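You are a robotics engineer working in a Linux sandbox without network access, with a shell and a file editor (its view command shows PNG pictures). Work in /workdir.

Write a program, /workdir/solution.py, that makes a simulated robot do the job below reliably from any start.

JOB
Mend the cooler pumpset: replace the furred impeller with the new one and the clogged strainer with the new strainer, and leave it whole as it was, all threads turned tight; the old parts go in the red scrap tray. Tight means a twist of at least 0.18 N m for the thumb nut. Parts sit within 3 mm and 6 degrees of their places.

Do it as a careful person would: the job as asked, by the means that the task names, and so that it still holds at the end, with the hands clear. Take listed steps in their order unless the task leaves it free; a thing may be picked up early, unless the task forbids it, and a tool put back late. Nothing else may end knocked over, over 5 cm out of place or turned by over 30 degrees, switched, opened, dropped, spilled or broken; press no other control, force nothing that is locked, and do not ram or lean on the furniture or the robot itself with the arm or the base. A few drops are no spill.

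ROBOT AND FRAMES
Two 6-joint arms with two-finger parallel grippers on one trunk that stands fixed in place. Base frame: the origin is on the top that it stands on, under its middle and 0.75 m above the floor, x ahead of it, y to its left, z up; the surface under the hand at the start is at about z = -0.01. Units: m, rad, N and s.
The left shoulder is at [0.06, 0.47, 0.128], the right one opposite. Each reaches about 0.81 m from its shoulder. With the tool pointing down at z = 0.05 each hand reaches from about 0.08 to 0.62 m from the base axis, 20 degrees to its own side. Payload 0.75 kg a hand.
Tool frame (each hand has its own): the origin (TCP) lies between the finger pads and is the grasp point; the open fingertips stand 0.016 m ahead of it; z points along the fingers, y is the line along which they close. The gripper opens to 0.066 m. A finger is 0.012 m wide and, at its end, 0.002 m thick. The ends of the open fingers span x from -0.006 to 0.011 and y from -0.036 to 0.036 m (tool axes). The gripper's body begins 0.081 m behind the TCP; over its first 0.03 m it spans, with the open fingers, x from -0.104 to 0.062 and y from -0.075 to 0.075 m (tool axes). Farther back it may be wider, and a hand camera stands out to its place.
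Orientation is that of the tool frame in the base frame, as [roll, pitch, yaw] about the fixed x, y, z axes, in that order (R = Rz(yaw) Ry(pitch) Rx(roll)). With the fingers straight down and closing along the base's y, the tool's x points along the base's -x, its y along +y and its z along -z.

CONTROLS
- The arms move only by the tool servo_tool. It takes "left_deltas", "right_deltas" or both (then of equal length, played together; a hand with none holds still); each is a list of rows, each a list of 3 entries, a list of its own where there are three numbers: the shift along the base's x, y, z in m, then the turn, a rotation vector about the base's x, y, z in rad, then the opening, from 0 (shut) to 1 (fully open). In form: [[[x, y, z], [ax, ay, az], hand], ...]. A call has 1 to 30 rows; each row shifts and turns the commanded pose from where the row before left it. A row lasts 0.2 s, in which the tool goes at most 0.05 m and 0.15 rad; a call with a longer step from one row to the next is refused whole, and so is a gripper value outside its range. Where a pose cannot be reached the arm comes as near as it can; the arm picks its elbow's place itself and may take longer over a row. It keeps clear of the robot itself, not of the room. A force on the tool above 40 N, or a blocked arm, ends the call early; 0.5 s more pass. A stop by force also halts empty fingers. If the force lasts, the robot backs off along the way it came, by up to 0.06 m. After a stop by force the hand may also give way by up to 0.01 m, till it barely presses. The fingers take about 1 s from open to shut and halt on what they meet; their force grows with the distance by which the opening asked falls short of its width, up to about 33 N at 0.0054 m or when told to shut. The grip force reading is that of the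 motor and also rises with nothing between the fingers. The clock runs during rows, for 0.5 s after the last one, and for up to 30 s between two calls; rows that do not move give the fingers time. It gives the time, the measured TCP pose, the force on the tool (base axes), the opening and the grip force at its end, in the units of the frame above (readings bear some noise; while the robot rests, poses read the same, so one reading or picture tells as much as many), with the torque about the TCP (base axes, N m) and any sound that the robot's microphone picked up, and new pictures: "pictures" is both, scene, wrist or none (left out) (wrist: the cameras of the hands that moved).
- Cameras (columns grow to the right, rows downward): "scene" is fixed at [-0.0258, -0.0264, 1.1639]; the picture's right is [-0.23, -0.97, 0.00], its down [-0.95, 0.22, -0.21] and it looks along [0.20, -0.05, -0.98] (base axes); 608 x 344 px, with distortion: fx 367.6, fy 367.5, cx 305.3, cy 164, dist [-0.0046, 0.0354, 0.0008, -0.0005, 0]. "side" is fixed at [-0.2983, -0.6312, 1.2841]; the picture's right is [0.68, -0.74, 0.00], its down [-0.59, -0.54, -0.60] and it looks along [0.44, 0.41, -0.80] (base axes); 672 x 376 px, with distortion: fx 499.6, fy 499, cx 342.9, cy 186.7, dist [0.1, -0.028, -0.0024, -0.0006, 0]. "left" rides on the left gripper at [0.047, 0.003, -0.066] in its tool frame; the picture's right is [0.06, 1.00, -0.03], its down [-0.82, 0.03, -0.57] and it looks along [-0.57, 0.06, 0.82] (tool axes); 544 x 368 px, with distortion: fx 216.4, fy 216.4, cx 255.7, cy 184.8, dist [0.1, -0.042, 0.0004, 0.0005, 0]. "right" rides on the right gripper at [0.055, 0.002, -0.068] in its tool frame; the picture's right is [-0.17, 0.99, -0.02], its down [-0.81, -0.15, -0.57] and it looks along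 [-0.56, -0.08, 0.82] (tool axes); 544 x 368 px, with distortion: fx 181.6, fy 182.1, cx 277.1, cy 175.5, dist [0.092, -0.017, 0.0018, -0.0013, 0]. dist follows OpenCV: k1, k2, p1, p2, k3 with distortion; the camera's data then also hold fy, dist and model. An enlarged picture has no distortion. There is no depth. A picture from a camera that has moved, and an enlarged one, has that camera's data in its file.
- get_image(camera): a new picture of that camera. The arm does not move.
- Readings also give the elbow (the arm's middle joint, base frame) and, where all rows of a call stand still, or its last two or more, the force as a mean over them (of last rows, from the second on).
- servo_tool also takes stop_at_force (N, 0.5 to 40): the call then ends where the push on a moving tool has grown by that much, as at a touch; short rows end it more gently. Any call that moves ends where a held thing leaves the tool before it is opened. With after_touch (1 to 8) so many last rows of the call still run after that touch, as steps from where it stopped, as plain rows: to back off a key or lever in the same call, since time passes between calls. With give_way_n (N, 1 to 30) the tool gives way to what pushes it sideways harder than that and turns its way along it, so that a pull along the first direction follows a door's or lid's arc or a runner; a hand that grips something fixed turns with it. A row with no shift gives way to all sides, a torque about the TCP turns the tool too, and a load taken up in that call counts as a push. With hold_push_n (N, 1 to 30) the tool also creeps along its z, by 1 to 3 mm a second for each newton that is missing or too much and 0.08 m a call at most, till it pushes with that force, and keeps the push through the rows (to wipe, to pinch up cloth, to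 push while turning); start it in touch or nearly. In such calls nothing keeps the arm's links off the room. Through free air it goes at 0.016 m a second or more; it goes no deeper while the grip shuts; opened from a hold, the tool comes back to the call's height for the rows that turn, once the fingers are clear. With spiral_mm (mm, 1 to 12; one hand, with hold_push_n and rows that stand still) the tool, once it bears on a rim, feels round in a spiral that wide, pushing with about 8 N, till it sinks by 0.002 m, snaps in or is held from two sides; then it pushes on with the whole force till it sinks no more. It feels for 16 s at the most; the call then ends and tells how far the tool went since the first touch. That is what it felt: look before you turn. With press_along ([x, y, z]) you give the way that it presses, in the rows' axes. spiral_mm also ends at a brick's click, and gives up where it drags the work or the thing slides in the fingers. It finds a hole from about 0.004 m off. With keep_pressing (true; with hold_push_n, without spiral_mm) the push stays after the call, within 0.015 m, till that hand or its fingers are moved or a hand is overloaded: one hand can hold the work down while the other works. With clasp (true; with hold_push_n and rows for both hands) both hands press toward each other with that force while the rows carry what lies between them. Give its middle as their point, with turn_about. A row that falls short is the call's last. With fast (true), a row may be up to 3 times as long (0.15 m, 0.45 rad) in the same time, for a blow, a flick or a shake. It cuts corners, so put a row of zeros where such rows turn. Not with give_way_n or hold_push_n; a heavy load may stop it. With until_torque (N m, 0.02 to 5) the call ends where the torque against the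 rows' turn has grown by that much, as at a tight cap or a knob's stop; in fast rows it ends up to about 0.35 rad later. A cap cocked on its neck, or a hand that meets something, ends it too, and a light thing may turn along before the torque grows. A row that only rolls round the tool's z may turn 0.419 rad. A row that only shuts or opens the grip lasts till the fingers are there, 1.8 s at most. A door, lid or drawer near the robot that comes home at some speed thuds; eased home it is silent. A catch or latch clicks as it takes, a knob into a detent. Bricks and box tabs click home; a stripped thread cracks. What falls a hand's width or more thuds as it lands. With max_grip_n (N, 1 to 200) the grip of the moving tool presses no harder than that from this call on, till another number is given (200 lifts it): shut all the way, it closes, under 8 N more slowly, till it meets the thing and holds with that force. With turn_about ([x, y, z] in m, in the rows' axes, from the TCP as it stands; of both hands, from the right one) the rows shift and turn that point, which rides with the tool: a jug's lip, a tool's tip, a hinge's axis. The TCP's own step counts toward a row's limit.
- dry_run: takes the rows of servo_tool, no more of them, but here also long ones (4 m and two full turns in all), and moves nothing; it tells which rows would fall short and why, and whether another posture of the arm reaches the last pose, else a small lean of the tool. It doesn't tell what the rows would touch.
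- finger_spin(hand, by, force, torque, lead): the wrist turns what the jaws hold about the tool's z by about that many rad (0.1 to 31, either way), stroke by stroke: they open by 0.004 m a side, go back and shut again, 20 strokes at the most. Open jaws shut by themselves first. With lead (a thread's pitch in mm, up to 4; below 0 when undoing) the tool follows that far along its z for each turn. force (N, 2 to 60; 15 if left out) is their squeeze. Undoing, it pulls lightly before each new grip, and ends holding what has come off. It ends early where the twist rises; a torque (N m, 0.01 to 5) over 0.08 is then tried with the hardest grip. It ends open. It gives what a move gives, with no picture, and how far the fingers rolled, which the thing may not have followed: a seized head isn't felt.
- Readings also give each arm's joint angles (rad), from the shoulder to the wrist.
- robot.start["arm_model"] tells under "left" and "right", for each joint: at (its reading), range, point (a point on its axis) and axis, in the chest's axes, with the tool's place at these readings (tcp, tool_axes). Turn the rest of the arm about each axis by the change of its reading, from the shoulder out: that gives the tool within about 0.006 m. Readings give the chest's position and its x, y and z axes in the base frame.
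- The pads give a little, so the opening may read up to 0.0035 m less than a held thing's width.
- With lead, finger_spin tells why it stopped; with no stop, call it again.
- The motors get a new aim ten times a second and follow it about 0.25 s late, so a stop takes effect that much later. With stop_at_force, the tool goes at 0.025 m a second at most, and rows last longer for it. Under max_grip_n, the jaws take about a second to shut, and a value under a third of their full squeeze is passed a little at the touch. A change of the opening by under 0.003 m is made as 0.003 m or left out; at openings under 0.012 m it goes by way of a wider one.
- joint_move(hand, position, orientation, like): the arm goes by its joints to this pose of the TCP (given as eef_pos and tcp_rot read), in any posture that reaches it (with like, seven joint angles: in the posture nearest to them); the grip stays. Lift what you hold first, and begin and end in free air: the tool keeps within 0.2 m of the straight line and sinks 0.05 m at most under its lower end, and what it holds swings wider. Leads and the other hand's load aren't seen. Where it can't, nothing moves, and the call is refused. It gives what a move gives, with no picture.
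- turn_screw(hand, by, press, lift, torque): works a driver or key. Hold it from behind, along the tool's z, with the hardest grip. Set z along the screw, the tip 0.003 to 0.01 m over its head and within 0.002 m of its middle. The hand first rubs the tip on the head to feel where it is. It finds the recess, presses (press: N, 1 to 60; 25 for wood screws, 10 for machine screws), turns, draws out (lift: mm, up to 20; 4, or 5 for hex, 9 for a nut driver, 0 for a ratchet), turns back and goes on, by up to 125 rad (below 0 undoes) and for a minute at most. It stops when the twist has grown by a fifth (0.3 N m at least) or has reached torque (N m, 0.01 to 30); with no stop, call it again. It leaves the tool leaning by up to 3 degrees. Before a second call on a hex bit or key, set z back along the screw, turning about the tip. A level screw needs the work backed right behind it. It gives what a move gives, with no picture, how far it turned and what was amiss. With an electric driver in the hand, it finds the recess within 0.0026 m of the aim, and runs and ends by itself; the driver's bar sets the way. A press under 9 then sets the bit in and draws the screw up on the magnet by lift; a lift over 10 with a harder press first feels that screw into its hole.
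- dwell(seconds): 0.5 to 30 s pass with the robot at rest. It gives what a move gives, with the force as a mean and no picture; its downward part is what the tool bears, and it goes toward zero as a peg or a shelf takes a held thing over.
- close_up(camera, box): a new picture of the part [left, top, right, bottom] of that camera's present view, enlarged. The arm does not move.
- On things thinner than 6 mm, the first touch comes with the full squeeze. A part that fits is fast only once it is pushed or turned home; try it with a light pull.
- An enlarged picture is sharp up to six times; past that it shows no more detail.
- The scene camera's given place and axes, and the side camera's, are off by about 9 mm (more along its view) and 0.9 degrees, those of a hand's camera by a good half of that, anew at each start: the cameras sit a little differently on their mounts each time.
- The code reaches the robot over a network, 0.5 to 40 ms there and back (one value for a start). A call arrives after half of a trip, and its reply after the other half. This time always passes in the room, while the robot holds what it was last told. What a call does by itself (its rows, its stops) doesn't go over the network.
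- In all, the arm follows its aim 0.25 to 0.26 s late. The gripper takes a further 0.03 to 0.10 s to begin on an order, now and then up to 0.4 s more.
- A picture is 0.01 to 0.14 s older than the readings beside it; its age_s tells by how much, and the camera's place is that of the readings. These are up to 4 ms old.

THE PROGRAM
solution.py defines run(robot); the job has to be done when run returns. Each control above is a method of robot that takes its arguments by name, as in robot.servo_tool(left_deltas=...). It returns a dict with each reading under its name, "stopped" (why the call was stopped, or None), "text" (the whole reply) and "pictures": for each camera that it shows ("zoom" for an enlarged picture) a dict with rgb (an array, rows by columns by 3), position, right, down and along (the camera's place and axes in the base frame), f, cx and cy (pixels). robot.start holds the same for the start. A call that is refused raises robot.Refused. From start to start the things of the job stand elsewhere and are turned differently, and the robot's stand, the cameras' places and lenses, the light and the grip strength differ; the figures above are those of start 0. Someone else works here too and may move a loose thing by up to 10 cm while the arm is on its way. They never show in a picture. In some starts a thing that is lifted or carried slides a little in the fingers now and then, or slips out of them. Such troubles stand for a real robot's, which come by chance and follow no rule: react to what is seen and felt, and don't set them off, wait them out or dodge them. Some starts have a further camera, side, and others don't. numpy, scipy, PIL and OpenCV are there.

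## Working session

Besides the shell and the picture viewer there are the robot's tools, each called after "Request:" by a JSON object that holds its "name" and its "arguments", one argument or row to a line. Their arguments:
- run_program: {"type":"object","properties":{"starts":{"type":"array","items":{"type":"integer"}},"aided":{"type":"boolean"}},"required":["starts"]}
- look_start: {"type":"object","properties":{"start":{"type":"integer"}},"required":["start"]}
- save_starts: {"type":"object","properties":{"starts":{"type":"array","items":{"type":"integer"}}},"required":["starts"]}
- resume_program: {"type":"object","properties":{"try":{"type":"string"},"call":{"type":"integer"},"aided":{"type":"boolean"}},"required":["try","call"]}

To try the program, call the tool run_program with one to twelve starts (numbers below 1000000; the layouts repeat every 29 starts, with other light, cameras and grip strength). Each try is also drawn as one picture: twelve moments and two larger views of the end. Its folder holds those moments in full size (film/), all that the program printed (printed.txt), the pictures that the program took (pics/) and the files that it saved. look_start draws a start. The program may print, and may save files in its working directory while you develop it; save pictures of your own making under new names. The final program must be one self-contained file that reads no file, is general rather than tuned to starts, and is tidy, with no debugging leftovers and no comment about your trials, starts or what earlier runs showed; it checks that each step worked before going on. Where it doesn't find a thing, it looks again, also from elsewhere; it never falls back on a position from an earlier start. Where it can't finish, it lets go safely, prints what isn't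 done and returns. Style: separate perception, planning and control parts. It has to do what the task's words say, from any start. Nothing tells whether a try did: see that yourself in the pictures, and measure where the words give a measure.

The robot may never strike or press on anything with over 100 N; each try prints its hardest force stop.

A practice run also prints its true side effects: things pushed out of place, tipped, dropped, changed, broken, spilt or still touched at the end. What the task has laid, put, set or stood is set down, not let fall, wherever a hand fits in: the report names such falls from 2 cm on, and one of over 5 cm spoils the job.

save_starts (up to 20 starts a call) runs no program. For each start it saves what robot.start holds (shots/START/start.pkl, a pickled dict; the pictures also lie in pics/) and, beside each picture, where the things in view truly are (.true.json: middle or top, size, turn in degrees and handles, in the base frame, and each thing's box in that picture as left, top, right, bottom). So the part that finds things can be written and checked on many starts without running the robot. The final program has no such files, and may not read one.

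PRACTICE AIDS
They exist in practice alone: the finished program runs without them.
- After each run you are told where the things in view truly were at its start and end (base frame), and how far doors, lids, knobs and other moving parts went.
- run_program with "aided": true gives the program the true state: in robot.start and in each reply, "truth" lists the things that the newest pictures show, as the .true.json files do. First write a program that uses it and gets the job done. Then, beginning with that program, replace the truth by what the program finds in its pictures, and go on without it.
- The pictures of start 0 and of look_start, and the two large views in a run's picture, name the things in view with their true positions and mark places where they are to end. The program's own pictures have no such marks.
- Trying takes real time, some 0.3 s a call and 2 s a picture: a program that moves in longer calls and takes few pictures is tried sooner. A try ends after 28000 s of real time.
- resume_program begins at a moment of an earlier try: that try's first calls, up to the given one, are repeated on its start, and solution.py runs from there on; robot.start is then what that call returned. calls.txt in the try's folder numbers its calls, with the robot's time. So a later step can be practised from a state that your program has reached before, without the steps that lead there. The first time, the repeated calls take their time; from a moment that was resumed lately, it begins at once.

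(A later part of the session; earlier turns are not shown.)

Request:
{"name": "run_program", "arguments": {
  "starts": [33,3,6]
}}

```text
start 33: the program ran to its end; ended at 298 s after 198 calls; force stops 0; side effects: wp nut0 is still touched; picture: runs/012_start33/film.png
truly, at the start (base frame, m): new impeller middle [0.177, -0.091, 0.012], turned -132.0 degrees; pump cover middle [0.289, -0.069, 0.144], turned -86.0 degrees; new strainer middle [0.1, -0.269, 0.014], turned -107.0 degrees; thumb nut middle [0.285, -0.015, 0.17], turned 90.0 degrees; thumb nut middle [0.293, -0.123, 0.168], turned -86.0 degrees; clogged strainer middle [0.289, -0.069, 0.157], turned -86.0 degrees; red scrap tray top [0.37, 0.226, 0.0], turned -118.0 degrees; cooler pumpset leaflet middle [0.583, -0.198, 0.119], turned -70.0 degrees; peg block middle [0.324, -0.446, 0.019], turned -117.0 degrees; red scrap tray middle [0.37, 0.226, 0.011], turned -118.0 degrees
truly, at the end (base frame, m): new impeller middle [0.177, -0.091, 0.012], turned -132.0 degrees; pump cover middle [0.289, -0.069, 0.144], turned -86.0 degrees; new strainer middle [0.1, -0.269, 0.014], turned -107.0 degrees; thumb nut middle [0.277, -0.018, 0.2], turned 138.0 degrees; thumb nut middle [0.369, -0.249, 0.021], turned 82.0 degrees; clogged strainer middle [0.288, -0.07, 0.157], turned -86.0 degrees; red scrap tray top [0.37, 0.226, 0.0], turned -118.0 degrees; red scrap tray middle [0.37, 0.226, 0.011], turned -118.0 degrees; cooler pumpset leaflet middle [0.583, -0.198, 0.119], turned -70.0 degrees
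FAILED 2 take off the left nut Trouble('the left nut is not seen on the pump')

start 3: the program ran to its end; ended at 332 s after 220 calls; force stops 1, the hardest at 61 N; side effects: wp nut0 is still touched; picture: runs/012_start3/film.png
truly, at the start (base frame, m): new impeller middle [0.085, -0.213, 0.006], turned 70.0 degrees; pump cover middle [0.227, -0.025, 0.128], turned -85.0 degrees; new strainer middle [0.287, -0.231, 0.008], turned -51.0 degrees; thumb nut middle [0.222, 0.025, 0.15], turned -85.0 degrees; thumb nut middle [0.231, -0.075, 0.15], turned -85.0 degrees; clogged strainer middle [0.227, -0.025, 0.14], turned -85.0 degrees; red scrap tray top [0.268, 0.305, -0.005], turned -43.0 degrees; cooler pumpset leaflet middle [0.556, -0.135, 0.118], turned -80.0 degrees; red scrap tray middle [0.268, 0.305, 0.007], turned -43.0 degrees; peg block middle [0.269, -0.414, 0.004], turned -62.0 degrees
truly, at the end (base frame, m): new impeller middle [0.085, -0.213, 0.006], turned 70.0 degrees; pump cover middle [0.226, -0.025, 0.128], turned -85.0 degrees; new strainer middle [0.287, -0.231, 0.008], turned -51.0 degrees; thumb nut middle [0.222, 0.025, 0.154], turned 106.0 degrees; thumb nut middle [0.178, -0.194, 0.014], turned 68.0 degrees; clogged strainer middle [0.226, -0.025, 0.14], turned -85.0 degrees; red scrap tray top [0.268, 0.305, -0.005], turned -43.0 degrees; peg block middle [0.269, -0.414, 0.004], turned -62.0 degrees; red scrap tray middle [0.268, 0.305, 0.007], turned -43.0 degrees; cooler pumpset leaflet middle [0.556, -0.135, 0.118], turned -80.0 degrees
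FAILED 2 take off the left nut Dropped('the left nut slipped from the fingers')

start 6: the program ran to its end; ended at 324 s after 215 calls; force stops 0; side effects: wp nut0 is still touched; picture: runs/012_start6/film.png
truly, at the start (base frame, m): new impeller middle [0.236, -0.241, 0.014], turned 133.0 degrees; pump cover middle [0.275, -0.035, 0.147], turned -87.0 degrees; new strainer middle [0.352, -0.273, 0.016], turned -48.0 degrees; thumb nut middle [0.272, 0.02, 0.172], turned -87.0 degrees; thumb nut middle [0.279, -0.089, 0.172], turned -87.0 degrees; clogged strainer middle [0.275, -0.035, 0.16], turned -87.0 degrees; red scrap tray top [0.406, 0.256, 0.002], turned -109.0 degrees; cooler pumpset leaflet middle [0.585, -0.234, 0.129], turned -82.0 degrees; peg block middle [0.254, -0.371, 0.012], turned -52.0 degrees; red scrap tray middle [0.406, 0.256, 0.013], turned -109.0 degrees
truly, at the end (base frame, m): new impeller middle [0.236, -0.241, 0.014], turned 133.0 degrees; pump cover middle [0.275, -0.035, 0.147], turned -87.0 degrees; new strainer middle [0.352, -0.273, 0.016], turned -48.0 degrees; thumb nut middle [0.278, 0.014, 0.194], turned -151.0 degrees; thumb nut middle [0.143, -0.165, 0.023], turned 94.0 degrees; clogged strainer middle [0.275, -0.036, 0.161], turned -87.0 degrees; red scrap tray top [0.406, 0.256, 0.002], turned -109.0 degrees; peg block middle [0.254, -0.371, 0.012], turned -52.0 degrees; red scrap tray middle [0.406, 0.256, 0.013], turned -109.0 degrees; cooler pumpset leaflet middle [0.585, -0.234, 0.129], turned -82.0 degrees
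FAILED 2 take off the left nut Trouble('the left nut is not seen on the pump')
```

```bash
cd /workdir && ls && wc -l src/*.py dev/*.py && cat build.sh && ls runs | tail -20
```

```text
__pycache__
build.sh
dev
mont.py
old
pics
runs
shots
solution.py
src
start0
summ.py
    93 src/a_geometry.py
    86 src/b_shape.py
   147 src/c_parts.py
   192 src/d_view.py
   262 src/e_table.py
   231 src/f_plan.py
   218 src/g_arm.py
   431 src/h_job.py
    21 dev/cal1.py
    13 dev/cal2.py
    23 dev/cal3.py
    11 dev/cal4.py
    44 dev/cal5.py
    19 dev/cal6.py
    50 dev/cal7.py
    30 dev/cal8.py
    24 dev/debug.py
    31 dev/dims.py
    39 dev/dims2.py
    33 dev/exp1.py
    69 dev/exp2.py
     9 dev/exp3.py
    17 dev/exp4.py
    58 dev/kin.py
    79 dev/lab.py
    40 dev/lib.py
    22 dev/plot.py
     8 dev/sc1.py
    16 dev/sc2.py
    19 dev/stiff.py
    66 dev/trace.py
  2401 total
#!/bin/bash
cd /workdir; cat src/[a-z]_*.py > solution.py; for f in "$@"; do cat dev/$f.py >> solution.py; done; python3 -m py_compile solution.py
007_start4
008_start4
009_start4
010_start33
010_start4
011_start29
011_start30
011_start31
011_start32
011_start34
011_start36
011_start37
011_start39
011_start40
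011_start41
011_start42
011_start43
012_start3
012_start33
012_start6
```

```bash
cd /workdir && cat src/a_geometry.py src/b_shape.py src/c_parts.py
```

```text
from typing import Callable, NamedTuple

import cv2
import numpy as np
from scipy import ndimage
from scipy.spatial.transform import Rotation

MM = 0.001
DEG = np.pi / 180


class Trouble(Exception):
    """A step did not work out."""


# ======================================================================================
# Geometry: poses are 4x4 matrices
# ======================================================================================

def rot(vector):
    return cv2.Rodrigues(np.array(vector, float))[0]


def rotvec(matrix):
    return Rotation.from_matrix(matrix).as_rotvec()


def pose(place=(0, 0, 0), axes=None):
    result = np.eye(4)
    result[:3, 3] = place
    if axes is not None:
        result[:3, :3] = axes
    return result


def spin(angle):
    return pose(axes=rot([0, 0, angle]))


def pitch(angle):
    return pose(axes=rot([0, angle, 0]))


def up(height):
    return pose([0, 0, height])


def inverse(frame):
    return pose(-frame[:3, :3].T @ frame[:3, 3], frame[:3, :3].T)


def apply(frame, points):
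    return np.asarray(points, float) @ frame[:3, :3].T + frame[:3, 3]


def gap(start, end):
    """Shift and rotation vector, in the outer frame's axes, that lead from start to end."""
    return np.r_[end[:3, 3] - start[:3, 3], rotvec(end[:3, :3] @ start[:3, :3].T)]


def nudged(frame, step):
    """The pose that lies one gap() further on."""
    return pose(frame[:3, 3] + step[:3], rot(step[3:6]) @ frame[:3, :3])


def offset(reference, frame):
    """Shift and rotation vector of a pose in the reference's own axes."""
    return gap(np.eye(4), inverse(reference) @ frame)


def yaw_of(frame):
    return np.arctan2(frame[1, 0], frame[0, 0])


def tilt_of(frame):
    return np.arccos(np.clip(frame[2, 2], -1, 1))


def wrap(angle, period=2 * np.pi):
    return (angle + period / 2) % period - period / 2


def length(vector):
    return float(np.linalg.norm(vector))


def corners(half_x, half_y, low, high):
    return np.array([[x, y, z] for x in (-half_x, half_x) for y in (-half_y, half_y) for z in (low, high)], float)


DOWN = pose(axes=np.diag([-1.0, 1.0, -1.0]))


# ======================================================================================
# Perception: shapes
# ======================================================================================

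class Shape:
    """Upright cylinders and boxes (in mm) with sample points along their edges."""

    def __init__(self, scale=1.0):
        self.unit = scale * MM
        self.step = 1.6
        self.samples = np.zeros((0, 8))   # point, tangent, radius of an outline, side of the solid
        self.cylinders = []
        self.boxes = []

    def _add(self, points, tangents, radius=0.0, side=0.0):
        rows = np.zeros((len(points), 8))
        rows[:, :3], rows[:, 3:6], rows[:, 6], rows[:, 7] = points, tangents, radius, side
        self.samples = np.vstack([self.samples, rows])

    def line(self, start, end, radius=0.0, side=0.0):
        start, end = np.array(start, float), np.array(end, float)
        count = max(1, int(length(end - start) / self.step + 0.37))
        share = (np.arange(count)[:, None] + 0.5) / count
        self._add(start + share * (end - start), (end - start) / length(end - start), radius, side)

    def ring(self, radius, z, y=0.0, side=0.0):
        count = max(16, int(2 * np.pi * radius / self.step))
        angle = (np.arange(count) + 0.5) * 2 * np.pi / count
        cos, sin, zero = np.cos(angle), np.sin(angle), np.zeros(count)
        self._add(np.c_[radius * cos, y + radius * sin, z + zero], np.c_[-sin, cos, zero], side=side)

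    def cylinder(self, radius, low, high, y=0.0, edges="top foot wall", bore=0.0):
        self.cylinders.append((y, radius, low, high, bore))
        if bore:
            self.ring(bore, high, y, side=1)
        if "top" in edges:
            self.ring(radius, high, y, side=-1)
        if "foot" in edges:
            self.ring(radius, low, y, side=1)
        if "wall" in edges:
            for sign in (-1, 1):
                self.line([0, y, low], [0, y, high], radius=sign * radius)

    def box(self, half_x, half_y, low, high, y=0.0):
        self.boxes.append((np.array([-half_x, y - half_y, low]), np.array([half_x, y + half_y, high])))
        rim = [(half_x, y + half_y), (-half_x, y + half_y), (-half_x, y - half_y), (half_x, y - half_y)]
        for z, side in ((high, -1), (low, 1)):
            for k in range(4):
                self.line([*rim[k - 1], z], [*rim[k], z], side=side)

    def edges(self, eye):
        """Edge points (m), their tangents and whether an eye at that place sees them."""
        points, radius = self.samples[:, :3].copy(), self.samples[:, 6]
        toward = eye[:2] / self.unit - points[:, :2]
        distance = np.maximum(np.linalg.norm(toward, axis=1), 1e-6)
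        angle = np.arctan2(toward[:, 1], toward[:, 0])
        angle += np.sign(radius) * np.arccos(np.minimum(np.abs(radius) / distance, 1))
        points[:, :2] += np.abs(radius)[:, None] * np.c_[np.cos(angle), np.sin(angle)]
        probes = points + 0.3 * self.samples[:, 7:8] * [0, 0, 1]
        points *= self.unit
        buried = self.blocks(probes * self.unit, probes * self.unit + 1e-6)
        seen = (distance > 1.05 * np.abs(radius)) & ~buried & ~self.blocks(points, eye)
        return points, self.samples[:, 3:6], seen

    def blocks(self, points, eye, grow=-0.15):
        """Whether the solids, grown by so many mm, cut the lines from the points to the eye."""
        start = points / self.unit
        ray = eye / self.unit - start
        ray = np.where(np.abs(ray) < 1e-9, 1e-9, ray)
        hit = np.zeros(len(start), bool)
        square = ray[:, 0] ** 2 + ray[:, 1] ** 2
        for y, radius, low, high, bore in self.cylinders:
            middle = -(start[:, 0] * ray[:, 0] + (start[:, 1] - y) * ray[:, 1]) / square
            excess = middle ** 2 - (start[:, 0] ** 2 + (start[:, 1] - y) ** 2) / square
            half = np.sqrt(np.maximum(excess + (radius + grow) ** 2 / square, 0))
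            hollow = np.sqrt(np.maximum(excess + (bore - grow) ** 2 / square, 0)) if bore else 0
            ends = (np.array([[low - grow], [high + grow]]) - start[:, 2]) / ray[:, 2]
            enter = np.maximum(np.maximum(middle - half, ends.min(0)), 0)
            leave = np.minimum(np.minimum(middle + half, ends.max(0)), 1)
            hit |= (enter < leave) & ((enter < middle - hollow) | (leave > middle + hollow))
        for low, high in self.boxes:
            ends = np.array([(low - grow - start) / ray, (high + grow - start) / ray])
            hit |= np.maximum(ends.min(0).max(1), 0) < np.minimum(ends.max(0).min(1), 1)
        return hit


# Measures in mm of a pumpset whose studs stand 100 mm apart. The pump's frame lies on the
# shaft, level with the casing's rim, with y through the studs; a part's lies in its underside.
STUD_Y = 50.0
STUD_TOP = 19.8
SHAFT_TOP = 2.6
RIM_HEIGHT = 127.5
THREAD_PITCH = 0.95
THREAD_LENGTH = 6.0


def add_body(shape):
    shape.cylinder(31.6, -16.5, 0, edges="top wall", bore=25.8)
    shape.cylinder(31.6, -20.8, -16.5, edges="foot wall")
    shape.cylinder(3.95, -16.5, 1.1, edges="top")
    for y in (-STUD_Y, STUD_Y):
        shape.box(9.15, 14.6, -6.8, 0, y=np.sign(y) * 44.6)
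        shape.cylinder(2.9, 0, 18.0, y, edges="foot wall")
        shape.cylinder(1.85, 18.0, STUD_TOP, y, edges="top")
    fine, shape.step = shape.step, 3.0
    shape.cylinder(13.8, -55, -20.8, edges="wall")
    shape.cylinder(32.0, -60, -55, edges="")
    shape.cylinder(35.0, -95.2, -60, edges="foot wall")
    shape.cylinder(45.2, -115.3, -95.2)
    shape.box(57.9, 81.9, -RIM_HEIGHT, -115.3)
    shape.step = fine


def add_plate(shape, low, high):
    shape.cylinder(31.7, low, high)
    shape.box(7.65, STUD_Y, low, high)
    for y in (-STUD_Y, STUD_Y):
        shape.cylinder(10.1, low, high, y)
        shape.ring(3.4, high, y, side=1)


def add_cover(shape, y, z):
    add_plate(shape, z, z + 4.3)
    shape.cylinder(16.35, z + 4.3, z + 17.7, y, bore=12.25)


def add_strainer(shape, y, z):
    add_plate(shape, z, z + 3.6)
    shape.cylinder(26.0, z + 3.6, z + 32.9, y, edges="top wall")


def add_nut(shape, y, z):
    shape.cylinder(7.0, z, z + 33.0, y, edges="foot wall")
    shape.cylinder(12.2, z + 33.0, z + 46.3, y)


def add_impeller(shape, y, z):
    shape.cylinder(23.15, z, z + 2.5, y, edges="top foot")
    shape.cylinder(8.2, z + 2.5, z + 13.0, y, edges="")
    shape.cylinder(8.2, z + 13.0, z + 29.4, y, edges="top wall", bore=4.0)
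    for vane in range(6):
        for side in (-1.0, 1.0):
            ends = [[side - 3.5, 9, 13.0], [side - 3.0, 22, 13.0]]
            shape.line(*apply(pose([0, y, z]) @ spin(vane * np.pi / 3), ends))


class Kind(NamedTuple):
    build: Callable
    symmetry: int    # how often it repeats in a turn; 0 if it is round
    radius: float    # of its body
    ears: bool
    height: float
    grip: float      # diameter of the cylinder that the fingers take
    shoulder: float  # height that the fingertips stay above
    seat: float      # height of its underside on the pump
    entry: float     # height at which it meets its studs or its shaft


NUT = Kind(add_nut, 0, 12.2, False, 46.3, 24.4, 25.5, 7.75, STUD_TOP)
STRAINER = Kind(add_strainer, 2, 31.7, True, 32.9, 52.0, 10.0, 4.25, STUD_TOP)
COVER = Kind(add_cover, 2, 31.7, True, 17.7, 32.7, 3.8, 0.0, STUD_TOP)
IMPELLER = Kind(add_impeller, 6, 23.2, False, 29.4, 16.4, 12.5, -16.4, SHAFT_TOP)

# Colours as weights for brightness, red less green and green less blue, against the table.
BLUE = (0.0, -1.0, -1.0)
ORANGE = (0.0, 1.0, 0.3)
YELLOWISH = (0.0, 0.3, 1.0)
WHITE = (1.0, 0.0, 0.0)


class Part:
    """One part of the pumpset, and where it is."""

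    def __init__(self, name, kind, colour, scale, y=0.0, mounted=True):
        self.name, self.kind, self.colour, self.y = name, kind, colour, y
        self.unit = scale * MM
        self.shape = Shape(scale)
        self.shape.step = 1.6 if kind.ears else 1.0
        kind.build(self.shape, 0.0, 0.0)
        self.extent = self.unit * (STUD_Y + 10.1 if kind.ears else kind.radius)
        self.bounds = corners(kind.radius * self.unit, self.extent, 0, kind.height * self.unit)
        self.mounted = mounted
        self.rise = 0.0     # above its seat, while it is on the pump
        self.frame = None   # where it was last seen, while it is loose

    def seat(self, rise=0.0):
        """Its place in the pump's frame."""
        return pose(self.unit * np.array([0, self.y, self.kind.seat + rise]))

    def discs(self, frame):
        """Middles and radii of the discs that make up its footprint."""
        discs = [(0, self.kind.radius)] + [(y, 10.1) for y in (-50, -38, 38, 50) if self.kind.ears]
        return [(apply(frame, [0, y * self.unit, 0]), radius * self.unit) for y, radius in discs]


def pump_shape(scale, parts):
    shape = Shape(scale)
    add_body(shape)
    for part in parts:
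        part.kind.build(shape, part.y, part.kind.seat + part.rise)
    return shape


def pumpset(scale):
    parts = [Part("furred impeller", IMPELLER, YELLOWISH, scale),
             Part("cover", COVER, WHITE, scale),
             Part("clogged strainer", STRAINER, YELLOWISH, scale),
             Part("right nut", NUT, YELLOWISH, scale, y=-STUD_Y),
             Part("left nut", NUT, YELLOWISH, scale, y=STUD_Y),
             Part("new impeller", IMPELLER, ORANGE, scale, mounted=False),
             Part("new strainer", STRAINER, BLUE, scale, mounted=False)]
    return {part.name: part for part in parts}


def finger_points(side, width, points):
    """Points given from a finger's inner face (mm), in the tool's frame (mm)."""
    return (np.array(points, float) + [0, width / MM / 2, 0]) * [1, side, 1]


def finger_shape(width):
    shape = Shape()
    shape.step = 0.7
    for side in (-1, 1):
        for ends in ([(8.6, 0, 16), (-1.3, -0.1, 15.9)], [(-1.3, -0.1, 15.9), (-18.1, 4.65, -30)],
                     [(8.6, 1.45, 16), (15.65, 17.5, -20)]):
            shape.line(*finger_points(side, width, ends))
    return shape


FINGER_OUTLINE = [(8.6, 0, 16), (8.6, 1.5, 16), (16.6, 19.8, -25), (19, 80, -24), (-25, 80, -48),
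                  (-25, 6.5, -48), (-1.3, 0, 16)]
```

```bash
cd /workdir && cat src/h_job.py
```

```text
# ======================================================================================
# Control: what a hand does with a part
# ======================================================================================

END_OF_ROLL = 2.7
TIGHT = 0.36


class Worker:
    """One hand at work on the bench."""

    def __init__(self, hand, bench):
        self.hand, self.bench = hand, bench

    # ---- moving about

    def travel(self, target, without=None):
        hand = self.hand
        load = apply(hand.hold, hand.held.bounds) if hand.held else None
        obstacles = Obstacles(self.bench.heights(without or hand.held))
        hand.glide(*plan_route(hand.model, hand.tool, target, obstacles, load))

    def stand_back(self):
        if length(self.hand.error(self.hand.rest)[:3]) > 0.03:
            self.travel(self.hand.rest)

    def prepare(self):
        hand = self.hand
        hand.glide(up(max(0.0, 0.3 - hand.tool[2, 3])) @ hand.tool, hand.rest)
        hand.grip(0.04)
        for turn in (0.0, 0.8, -0.8, 1.6, -1.6, 2.4):
            hand.roll(turn)
            if hand.calibrate():
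                return
        raise Trouble(f"the {hand.side} camera does not show its fingers")

    # ---- looking

    def watch_pump(self, part=None, frame=None, reach=0.0):
        """Find the pump anew, and return the view, which also shows a part that is at this frame."""
        hand, stack = self.hand, self.bench.stack(part)
        points = apply(hand.pump, corners(32, 60, 0, 25) * self.bench.scale * MM)
        view = hand.view(np.vstack([points, apply(frame, part.bounds)]) if part else points, reach / 2)
        view.obstacles = [(part.shape, frame)] if part else []
        fit = refine(view, stack, hand.pump, 5, spread=(0.005,) * 3 + (0.02,) * 3)
        if reach or fit.support < 0.5:
            wide = reach > 0.02
            guesses = [up(height * MM) @ hand.pump @ spin(yaw * DEG)
                       for height in (range(-18, 19, 6) if wide else (-5, 0, 5))
                       for yaw in (range(-9, 10, 3) if wide else (-2, 0, 2))]
            spread = (0.02,) * 3 + (0.08 if wide else 0.03,) * 3
            fit = max(fit, search(view, stack, guesses, max(reach, 0.012), spread, 8 if wide else 3), key=Fit.score)
        if fit.score() < 0.35:
            raise Trouble("the pump is not where it should be")
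        hand.pump = fit.frame
        view.obstacles = [(stack, hand.pump)]
        return view

    def meet_pump(self):
        """Look at the pump from two sides; returns how much larger it is than was thought."""
        hand, bench = self.hand, self.bench
        hand.pump = bench.pump
        hand.grip(0.066)
        toward = (hand.model.shoulder - bench.pump[:3, 3]) * [1, 1, 0]
        self.travel(pose(0.03 * toward / length(toward)) @ bench.pump @ up(0.06 * bench.scale + 0.055) @ DOWN)
        self.watch_pump(reach=0.07)
        hand.glide(hand.pump @ up(0.06 * bench.scale + 0.04) @ DOWN)
        self.watch_pump(reach=0.015)

    def gauge_scale(self):
        """The pump's true scale, from two views with the camera on opposite sides."""
        hand, eyes, rays = self.hand, [], []
        for roll in np.clip(hand.angles[5], -1.3, 1.3) + np.array([-1.4, 1.4]):
            hand.roll(roll)
            eyes.append(self.watch_pump(reach=0.012).camera[:3, 3])
            rays.append(hand.pump[:3, 3] - eyes[-1])
        base, spread = eyes[1] - eyes[0], rays[0] - rays[1]
        return self.bench.scale * np.clip(base @ spread / (spread @ spread), 0.96, 1.04)

    def watch_mounted(self, part, rises=(0.0,), reach=0.0):
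        """Measure how high a part sits on the pump."""
        hand = self.hand
        view = self.watch_pump(part, hand.pump @ part.seat(part.rise + rises[-1]), reach)
        spread = (0.001, 0.001, 0.005, 0.04, 0.04, 0.1)
        fit = max((refine(view, part.shape, hand.pump @ part.seat(part.rise + rise), 6, spread=spread)
                   for rise in rises), key=Fit.score)
        if fit.support < 0.4:
            raise Trouble(f"the {part.name} is not seen on the pump")
        part.rise = offset(hand.pump @ part.seat(), fit.frame)[2] / part.unit
        return fit.frame

    def watch_held(self, view=None):
        """Measure how the part lies in the fingers."""
        hand, part = self.hand, self.hand.held
        frame = hand.tool @ hand.hold
        view = view or hand.view(apply(frame, part.bounds))
        spread = (0.003, 0.003, 0.003, 0.04, 0.04, 0.04)
        fit = refine(view, part.shape, frame, 6, spread=spread)
        if fit.support < 0.55:
            guesses = [hand.tool @ up(depth * MM) @ pitch(tilt * DEG) @ hand.hold
                       for depth in (-4, 0, 4, 8) for tilt in range(-18, 19, 6)]
            fit = max(fit, search(view, part.shape, guesses, 0.008, spread), key=Fit.score)
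        if fit.support < 0.35:
            raise Trouble(f"the {part.name} is not seen in the fingers")
        hand.hold = inverse(hand.tool) @ fit.frame

    def watch_standing(self, part, frame, reach):
        view = self.hand.view(apply(frame, part.bounds), reach)
        view.obstacles = [(self.bench.stack(), inverse(self.hand.mapped(np.eye(4))) @ self.bench.pump)]
        level = pose(frame[:3, 3], self.hand.expect(pose(frame[:3, 3]))[:3, :3])
        level = level @ spin(yaw_of(inverse(level) @ frame))
        fit = refine(view, part.shape, frame, 6, level, UPRIGHT)
        if fit.support < 0.65:
            fits = [find_standing(view, part, up(height * MM) @ level, reach) for height in (-6, 0, 6)]
            fit = max(fits + [fit], key=Fit.score)
        if fit.score() < 0.4:
            raise Trouble(f"the {part.name} is not where it was")
        part.frame = self.hand.mapped(fit.frame)
        return fit.frame

    # ---- taking

    def open_for(self, part):
        self.hand.grip(part.kind.grip * part.unit + (0.009 if part.kind is NUT and part.mounted else 0.014))

    def close_on(self, part, frame, force=200):
        hand = self.hand
        hand.relax()
        hand.grip(0, force)
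        if abs(hand.width + 0.001 - part.kind.grip * part.unit) > 0.004:
            raise Trouble(f"the fingers missed the {part.name}")
        hand.held, hand.hold = part, inverse(hand.tool) @ frame

    def pick_up(self, part, grasp):
        hand = self.hand
        frame = hand.expect(part.frame)
        self.open_for(part)
        self.travel(up(0.065) @ frame @ grasp, part)
        seen = self.watch_standing(part, frame, 0.03)
        if length(gap(frame, seen)[:3]) > 0.03 or length(gap(frame, seen)[3:]) > 0.3:
            raise Trouble(f"the {part.name} has been moved")
        hand.settle(up(0.026) @ seen @ grasp, tolerance(1.5, 3, 1.5, 2), tries=3)
        seen = self.watch_standing(part, seen, 0.008)
        hand.settle(seen @ grasp, tolerance(1, 1.2, 1, 2))
        self.close_on(part, seen)
        hand.glide(up(0.02) @ hand.tool, pace=0.01)
        part.frame = None
        self.watch_held()

    def go_over(self, part, grasp):
        hand = self.hand
        self.open_for(part)
        self.travel(up(0.045) @ hand.pump @ part.seat(part.rise) @ grasp, part)
        return self.watch_mounted(part, (3.0, 0.0), 0.015)

    def take_off(self, part, grasp):
        hand = self.hand
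        self.go_over(part, grasp)
        hand.settle(up(0.024) @ hand.pump @ part.seat(part.rise) @ grasp, tolerance(1.5, 3, 1.5, 2), tries=3)
        frame = self.watch_mounted(part)
        hand.settle(frame @ grasp, tolerance(0.9, 1.2, 1, 2))
        self.close_on(part, frame)
        self.draw_off(part)

    def draw_off(self, part):
        hand = self.hand
        way = max(part.kind.entry - part.kind.seat - part.rise, 0) * part.unit + 0.004
        for _ in range(3):
            way = hand.feed(up(way) @ hand.tool, 0.016, step=0.004)
            if way < 0.002:
                break
            hand.relax()
        else:
            raise Trouble(f"the {part.name} does not come off")
        part.mounted, part.rise = False, 0.0
        hand.glide(up(0.012) @ hand.tool, pace=0.01)
        self.watch_held()

    # ---- putting down

    def let_go(self):
        hand = self.hand
        hand.relax()
        self.open_for(hand.held)
        hand.glide(up(0.032) @ hand.tool, pace=0.008)

    def set_down(self, place):
        hand, part, tray = self.hand, self.hand.held, self.bench.tray
        frame = place.frame
        if place.where == "tray":
            local = inverse(tray.frame) @ frame
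            for height in (0.11, 0.07, 0.07, 0.07):
                self.travel(up(height) @ hand.expect(tray.frame @ local) @ inverse(hand.hold))
                if tray.follow(TopView(hand.overview(), TRAY_RIM)) < 0.012 and height < 0.1:
                    break
            frame = tray.frame @ local
        self.travel(up(0.04) @ hand.expect(frame) @ inverse(hand.hold))
        self.watch_held()
        goal = hand.expect(frame) @ inverse(hand.hold)
        hand.glide(up(0.03) @ goal, up(0.016) @ goal, pace=0.01)
        if hand.feed(up(-0.016) @ goal, 0.005, push=4.0) < 0.001:
            raise Trouble(f"nothing bears the {part.name}")
        frame = hand.tool @ hand.hold
        part.frame = hand.mapped(frame)
        self.let_go()
        self.watch_standing(part, frame, 0.012)

    def fit_on(self, place):
        """Put the held part on its shaft or studs."""
        hand, part = self.hand, self.hand.held
        seat = inverse(self.bench.pump) @ place.frame
        entry = (part.kind.entry - part.kind.seat) * part.unit

        def above(height, aside=(0, 0)):
            return hand.pump @ pose([*aside, height]) @ seat @ inverse(hand.hold)

        def look(reach=0.0):
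            self.watch_held(self.watch_pump(part, hand.tool @ hand.hold, reach))
            return offset(hand.pump @ seat, hand.tool @ hand.hold)

        self.travel(above(entry + 0.028))
        look(0.015)
        limits = tolerance(0.6, 2.0, 1.2, 0.6 if part.kind.ears else 2.5)
        for attempt in range(14):
            aside = 0.0003 * np.sqrt(max(attempt - 2, 0)) * np.array([np.cos(2.4 * attempt), np.sin(2.4 * attempt)])
            hand.glide(above(entry + 0.009), pace=0.008)
            look()
            hand.settle(above(entry + 0.004, aside), limits, hand.hold[:3, 3])
            look()
            hand.feed(above(entry - 0.005, aside), 0.0035, hand.hold[:3, 3], steer=True, push=8.0)
            if look()[2] < entry - 0.003:
                break
        else:
            raise Trouble(f"the {part.name} does not go on")
        firm = part.kind is IMPELLER
        hand.feed(up(-entry - 0.004) @ hand.tool, 0.012 if firm else 0.005, push=28.0 if firm else 6.0)
        part.rise = look()[2] / part.unit
        part.mounted = True
        self.let_go()
        self.watch_mounted(part, (-part.rise, 0.0))

    # ---- threads

    def grip_nut(self, nut, roll, force):
        hand = self.hand
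        self.open_for(nut)
        hand.roll(roll)
        frame = hand.pump @ nut.seat(nut.rise)
        grasp = frame @ grasp_of(nut, 0.0)
        hand.settle(grasp @ spin(yaw_of(inverse(grasp) @ hand.tool)), tolerance(0.8, 2, 1, 9), tries=4)
        self.close_on(nut, frame, force)

    def unscrew(self, nut):
        hand = self.hand
        self.go_over(nut, grasp_of(nut, 0.0))
        hand.glide(up(0.025) @ hand.pump @ nut.seat(nut.rise) @ grasp_of(nut, 0.0), pace=0.01)
        self.watch_mounted(nut)
        for _ in range(16):
            self.grip_nut(nut, END_OF_ROLL, 200 if nut.rise < 0.6 else 16)
            start = hand.tool[2, 3]
            hand.roll(-END_OF_ROLL, free=False)
            nut.rise += 0.8 * THREAD_PITCH
            if nut.rise > 0.7 * THREAD_LENGTH:
                hand.feed(up(0.009) @ hand.tool, 0.005, step=0.003, push=8.0)
                hand.relax()
            lifted = (hand.tool[2, 3] - start) / nut.unit
            hand.hold = inverse(hand.tool) @ self.watch_mounted(nut, (0.0, lifted))
            if lifted > 4 and nut.rise > THREAD_LENGTH + 3:
                hand.grip(0)
                return self.draw_off(nut)
        raise Trouble(f"the {nut.name} does not come off its thread")

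    def screw_down(self, nut):
        hand = self.hand
        self.go_over(nut, grasp_of(nut, 0.0))
        hand.glide(up(0.025) @ hand.pump @ nut.seat(nut.rise) @ grasp_of(nut, 0.0), pace=0.01)
        self.watch_mounted(nut)
        for _ in range(16):
            self.grip_nut(nut, -END_OF_ROLL, 12)
            if nut.rise > 0.7 * THREAD_LENGTH:
                hand.feed(up(-0.008) @ hand.tool, 0.0015, step=0.001)
            stopped = hand.roll(END_OF_ROLL - 0.5, free=False, until_torque=0.2)
            nut.rise -= 0.5 * THREAD_PITCH
            self.watch_mounted(nut)
            if nut.rise < 0.8 and (stopped or hand.twist > 0.14) and self.tighten():
                return self.let_go()
        raise Trouble(f"the {nut.name} does not turn tight")

    def tighten(self):
        hand = self.hand
        hand.grip(0)
        while hand.command[5] < END_OF_ROLL + 0.2:
            hand.roll(hand.angles[5] + hand.wound[5] + 0.03, free=False, rest=2)
            if hand.twist > TIGHT:
                return True
        return False


# ======================================================================================
# The job
# ======================================================================================

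class Job:
    def __init__(self, robot):
        self.bench = Bench(robot)
        self.hands = [Hand(robot, "left"), Hand(robot, "right")]
        self.workers = {hand: Worker(hand, self.bench) for hand in self.hands}

    def steps(self):
        return [("look over the bench", self.look_over),
                ("take off the right nut", self.remove_nut, "right nut"),
                ("take off the left nut", self.remove_nut, "left nut"),
                ("scrap the clogged strainer", self.move, "clogged strainer", "tray"),
                ("take off the cover", self.move, "cover", "table"),
                ("scrap the furred impeller", self.move, "furred impeller", "tray"),
                ("fit the new impeller", self.move, "new impeller", "pump"),
                ("put the cover back", self.move, "cover", "pump"),
                ("fit the new strainer", self.move, "new strainer", "pump"),
                ("put the right nut on", self.move, "right nut", "pump"),
                ("turn the right nut tight", self.fasten_nut, "right nut"),
                ("put the left nut on", self.move, "left nut", "pump"),
                ("turn the left nut tight", self.fasten_nut, "left nut"),
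                ("stand back", self.survey)]

    def survey(self):
        for worker in self.workers.values():
            worker.stand_back()
        self.bench.survey()

    def nearest_hand(self, frame):
        return min(self.hands, key=lambda hand: length(hand.model.wrist(hand.expect(frame) @ DOWN)))

    def find(self, name, spot):
        if not spot(self.bench.scene):
            raise Trouble(f"the {name} is nowhere to be seen")

    def look_over(self):
        bench = self.bench
        for worker in self.workers.values():
            worker.prepare()
        bench.survey()
        self.find("pump", bench.spot_pump)
        first = self.nearest_hand(bench.pump)
        for hand in sorted(self.hands, key=lambda hand: hand is not first):
            worker = self.workers[hand]
            worker.meet_pump()
            if hand is first:
                bench.scale = worker.gauge_scale()
                bench.parts = pumpset(bench.scale)
                worker.watch_pump(reach=0.012)
            worker.stand_back()
        shift = pose((np.mean([hand.pump[:3, 3] for hand in self.hands], axis=0) - bench.pump[:3, 3]) * [1, 1, 0])
        bench.scene.correction, bench.pump = shift @ bench.scene.correction, shift @ bench.pump
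        bench.pump[2, 3] = TABLE + RIM_HEIGHT * MM * bench.scale
        for hand in self.hands:
            hand.register(hand.pump, bench.pump)
        bench.survey()
        self.find("scrap tray", bench.spot_tray)
        for part in bench.parts.values():
            if not part.mounted:
                self.find(part.name, lambda eye: bench.spot_part(eye, part))

    def places(self, part, where, hands):
        bench = self.bench
        if where == "pump":
            count = part.kind.symmetry or 12
            turns = [0.0] if part.kind is COVER else np.arange(count) * 2 * np.pi / count
            return [Place(bench.pump @ part.seat() @ spin(turn), "pump") for turn in turns]
        if where == "tray":
            others = [disc for other in bench.parts.values() if other is not part and bench.in_tray(other)
                      for disc in other.discs(inverse(bench.tray.frame) @ other.frame)]
            return tray_places(bench.tray, part, others)
        free = bench.seen & (bench.heights() == 0) & (distance_from(bench.pump[:3, 3]) > 0.11)
        return parking_places(free, part, (bench.pump @ part.seat())[:3, 3], hands)

    def park(self, hand):
        """Stand what a hand holds on the table."""
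        part = hand.held
        targets = self.places(part, "table", [hand])
        carry = plan_delivery(hand, part, inverse(hand.hold), targets, Obstacles(self.bench.heights(part)))
        if not carry.hand:
            raise Trouble(f"no place for the {part.name} is within reach")
        self.workers[hand].set_down(carry.target)

    def remove_nut(self, name):
        nut = self.bench.parts[name]
        self.survey()
        hand = self.nearest_hand(self.bench.pump @ nut.seat())
        self.workers[hand].unscrew(nut)
        self.park(hand)

    def fasten_nut(self, name):
        nut = self.bench.parts[name]
        hand = self.nearest_hand(self.bench.pump @ nut.seat())
        for other in self.hands:
            if other is not hand:
                self.workers[other].stand_back()
        self.workers[hand].screw_down(nut)

    def plan(self, part, where):
        bench = self.bench
        source = Place(bench.pump @ part.seat(part.rise), "pump") if part.mounted else Place(part.frame, "table")
        obstacles = Obstacles(bench.heights(part))
        targets = self.places(part, where, [self.nearest_hand(source.frame)])
        direct = plan_carry(self.hands, part, source, targets, obstacles)
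        if direct.cost > 12:
            relay = plan_carry(self.hands, part, source, self.places(part, "table", self.hands), obstacles)
            direct = relay if relay.cost + 8 < direct.cost else direct
        if not direct.hand:
            raise Trouble(f"the {part.name} is out of reach")
        return direct

    def move(self, name, where):
        part = self.bench.parts[name]
        for _ in range(3):
            self.survey()
            if not part.mounted:
                self.find(name, lambda eye: self.bench.spot_part(eye, part))
            carry = self.plan(part, where)
            worker = self.workers[carry.hand]
            (worker.take_off if part.mounted else worker.pick_up)(part, carry.grasp)
            (worker.fit_on if carry.target.where == "pump" else worker.set_down)(carry.target)
            if carry.target.where == where:
                return
        raise Trouble(f"the {name} can't be brought to the {where}")


def run(robot):
    job = Job(robot)
    for text, action, *arguments in job.steps():
        action(*arguments)
```

```bash
cd /workdir && cat src/g_arm.py
```

```text
# ======================================================================================
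# Control: one arm with its hand and camera
# ======================================================================================

class Dropped(Trouble):
    """A part has left the fingers."""


def tolerance(across, height, tilt, turn):
    """Tolerances in mm and degrees as a vector."""
    return np.array([across * MM, across * MM, height * MM, tilt * DEG, tilt * DEG, turn * DEG])


class Arm:
    """Moves a soft arm, whose joints stand still until their command has taken up a slack."""

    SLACK = np.array([0.0025, 0.019, 0.005, 0.003, 0.0045, 0.005])
    JITTER = np.array([0.0006, 0.002, 0.0012, 0.001, 0.0012, 0.002])

    def __init__(self, robot, side):
        self.robot, self.side = robot, side
        self.model = Kinematics(robot.start, side)
        self.opening = 1.0
        self.held = None
        self._read(robot.start)
        self.command, self.wound = self.angles, np.zeros(6)

    def _read(self, reply):
        turn = Rotation.from_euler("xyz", reply[self.side + "_tcp_rot"]).as_matrix()
        self.tool = pose(reply[self.side + "_eef_pos"], turn)
        self.angles = self.model.solve(self.tool)
        self.width = reply[self.side + "_gripper_width"]
        self.force = np.array(reply[self.side + "_force"])
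        self.twist = -float(np.array(reply[self.side + "_moment"]) @ turn[:, 2])

    def _rows(self, commands, turn_pace):
        rows = []
        for before, after in zip(commands, commands[1:]):
            way = gap(self.model.forward(before), self.model.forward(after))
            turn = max(length(way[3:]), abs(after[5] - before[5]))
            count = 1 + int(max(length(way[:3]) / 0.046, turn / turn_pace))
            poses = [self.model.forward(angles) for angles in np.linspace(before, after, count + 1)]
            rows += [gap(a, b) for a, b in zip(poses, poses[1:])]
        return rows

    def send(self, aims, rest=1, free=True, turn_pace=0.14, **options):
        """Lead the joints through these aims (angles plus slack); says whether the arm was stopped."""
        before, bias = self.angles, self.command - self.angles - self.wound
        commands = [self.command] + [aim + bias for aim in aims]
        rows = [[row[:3].tolist(), row[3:].tolist(), self.opening]
                for row in self._rows(commands, turn_pace) + [np.zeros(6)] * rest]
        stopped = False
        while rows and not stopped:
            reply = self.robot.servo_tool(**{self.side + "_deltas": rows[:30]}, **options)
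            stopped, rows = bool(reply["stopped"]) or "out of reach" in reply["text"], rows[30:]
            self._read(reply)
        self.command = self.angles if stopped else commands[-1]
        self.wound = self.command - bias - self.angles
        if free or stopped:
            moved = (self.angles - before) * (not stopped)
            self.wound = np.clip(self.wound + np.sign(moved) * (np.abs(moved) > 0.004), -self.SLACK, self.SLACK)
        if self.held and self.width < 0.004:
            part, self.held = self.held, None
            raise Dropped(f"the {part.name} slipped from the fingers")
        return stopped

    def roll(self, angle, pace=0.4, **options):
        """Turn the wrist alone to this angle."""
        return self.send([np.r_[self.angles[:5] + self.wound[:5], angle]], turn_pace=pace, **options)

    def glide(self, *targets, pace=0.03):
        """Go straight from pose to pose, at so many metres a row."""
        angles, wound, start, aims = self.angles, self.wound, self.tool, []
        for target in targets:
            way, roll = gap(start, target), abs(self.model.solve(target)[5] - angles[5])
            count = 1 + int(max(length(way[:3]) / pace, length(way[3:]) / 0.11, roll / 0.125))
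            for start in self.model.between(start, target, np.arange(1, count + 1) / count):
                following = self.model.solve(start)
                angles, wound = following, np.clip(wound + 4 * (following - angles), -self.SLACK, self.SLACK)
                aims.append(angles + wound)
        if self.send(aims, free=False):
            raise Trouble(f"the {self.side} arm was stopped on its way")
        self.wound = wound

    def error(self, target, point=(0, 0, 0)):
        return gap(self.tool @ pose(point), target @ pose(point))

    def inch(self, target, limits, point):
        """One small step toward a pose, by those joints that gain more than their jitter costs."""
        error = self.error(target, point) / limits
        slopes = self.model.jacobian(self.angles, point) / limits[:, None]
        best, best_cost = None, np.inf
        for choice in range(1, 64):
            used = (choice >> np.arange(6)) & 1 == 1
            step = np.zeros(6)
            normal = slopes[:, used].T @ slopes[:, used] + np.eye(used.sum()) / 0.1 ** 2
            step[used] = np.linalg.solve(normal, slopes[:, used].T @ error)
            wound = np.where(used, np.sign(step) * self.SLACK, self.wound)
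            jitter = used * (self.JITTER + 0.08 * np.abs(wound - self.wound))
            cost = ((slopes @ step - error) ** 2).sum() + ((slopes * jitter) ** 2).sum()
            if cost < best_cost:
                best, best_cost = step * min(1, 0.04 / max(np.abs(step).max(), 1e-9)) + wound, cost
        if self.send([self.angles + best]):
            raise Trouble(f"the {self.side} hand met something")

    def settle(self, target, limits, point=(0, 0, 0), tries=6):
        """Bring the read pose within limits of the target, at a point that rides on the tool."""
        target = self.model.eased(target)
        way = gap(self.tool, target)
        if length(way[:3]) > 0.008 or length(way[3:]) > 0.04:
            self.glide(target, pace=0.015)
        for _ in range(tries):
            if np.abs(self.error(target, point) / limits).max() < 1:
                break
            self.inch(target, limits, point)

    def feed(self, goal, lag, point=(0, 0, 0), step=0.002, steer=False, push=30.0):
        """Step up or down to a pose till the tool is there, trails by lag or pushes too hard.

        Returns the way that is left."""
        error = self.error(goal, point)
        sign = np.sign(error[2])
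        left = ahead = abs(error[2])
        trim, most, free_force = np.zeros(6), tolerance(4, 0, 1.5, 1.5), None
        while left > step / 3 and left - ahead < lag:
            ahead -= step
            target = nudged(up(-sign * ahead) @ goal @ pose(point), trim) @ pose(np.negative(point))
            angles = self.model.solve(self.model.eased(target))
            rates = np.linalg.lstsq(self.model.jacobian(angles), sign * np.eye(6)[2], rcond=1e-3)[0]
            stopped = self.send([angles + np.clip(0.02 * rates, -self.SLACK, self.SLACK)], free=False)
            error = self.error(goal, point)
            left = sign * error[2]
            trim = np.clip(trim + 0.5 * steer * error, -most, most)
            free_force = self.force[2] if free_force is None or left - ahead < 0.0008 else free_force
            if stopped or (left - ahead > 0.0018 and sign * (free_force - self.force[2]) > push):
                break
        return left

    def relax(self):
        """Take the strain off the joints where they stand."""
        self.send([self.angles], free=False)

    def grip(self, width, force=200):
        self.opening = float(np.clip(width / 0.066, 0, 1))
        self.held = self.held if width == 0 else None
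        self.send([], rest=3, free=False, max_grip_n=force)


class Hand(Arm):
    """An arm with its camera. What it sees lies a little shifted and tilted against the table's map."""

    def __init__(self, robot, side):
        super().__init__(robot, side)
        self.picture = robot.start["pictures"][side]
        self.mount = inverse(self.tool) @ camera_pose(self.picture)
        self.rest = pose([0.29, 0.52 * np.sign(self.model.shoulder[1]), 0.28]) @ DOWN
        self.shift, self.droop = np.zeros(3), np.eye(3)
        self.pump = None   # the pump's frame as this hand sees it
        self.hold = None   # the held part's frame in the tool's

    def _swing(self, place):
        return rot([0, 0, np.arctan2(*(place - self.model.shoulder)[1::-1])])

    def register(self, seen, mapped):
        """Learn shift and tilt from one frame that is known both ways."""
        swing = self._swing(seen[:3, 3])
        self.shift, self.droop = seen[:3, 3] - mapped[:3, 3], swing.T @ seen[:3, :3] @ mapped[:3, :3].T @ swing

    def _tilt(self, place):
        return self._swing(place) @ self.droop @ self._swing(place).T

    def expect(self, frame):
        """A frame of the map as this hand will see it from close by."""
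        return pose(frame[:3, 3] + self.shift, self._tilt(frame[:3, 3]) @ frame[:3, :3])

    def mapped(self, frame):
        """A frame that this hand sees now, in the map."""
        place = self.tool[:3, 3]
        return pose(place - self.shift, self._tilt(place).T) @ pose(-place) @ frame

    def _masked(self, view):
        for side in (-1, 1):
            outline = view.project(apply(self.tool, finger_points(side, self.width, FINGER_OUTLINE) * MM))
            cv2.fillPoly(view.free, [outline.round().astype(np.int32)], 0)
            cv2.polylines(view.free, [outline.round().astype(np.int32)], True, 0, 9)
        return view

    def _close_up(self, points, margin):
        camera = self.tool @ self.mount
        reply = self.robot.close_up(camera=self.side, box=zoom_box(self.picture, camera, points, margin))
        return View(reply["pictures"]["zoom"], camera)

    def view(self, points, margin=0.006):
        return self._masked(self._close_up(points, margin))

    def map_view(self, points, margin=0.0):
        """A view in the map's frame."""
        to_map = self.mapped(np.eye(4))
        view = self.view(apply(inverse(to_map), points), margin)
        view.camera = to_map @ view.camera
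        if self.held:
            view.obstacles = [(self.held.shape, to_map @ self.tool @ self.hold)]
        return view

    def overview(self):
        return [self.map_view([self.mapped(self.tool)[:3, 3]], 1.0)]

    def calibrate(self):
        """Find where the camera sits from the outline of the fingers; says whether that worked."""
        shape = finger_shape(self.width)
        view = self._close_up(apply(self.tool, shape.samples[:, :3] * MM), 0.004)
        guesses = [pose(view.camera[:3, 2] * depth * MM) @ self.tool for depth in range(-12, 13, 3)]
        fit = search(view, shape, guesses, 0.016, (0.005,) * 6, keep=14)
        if fit.support > 0.65:
            self.mount = inverse(fit.frame) @ view.camera
        return fit.support > 0.65
```

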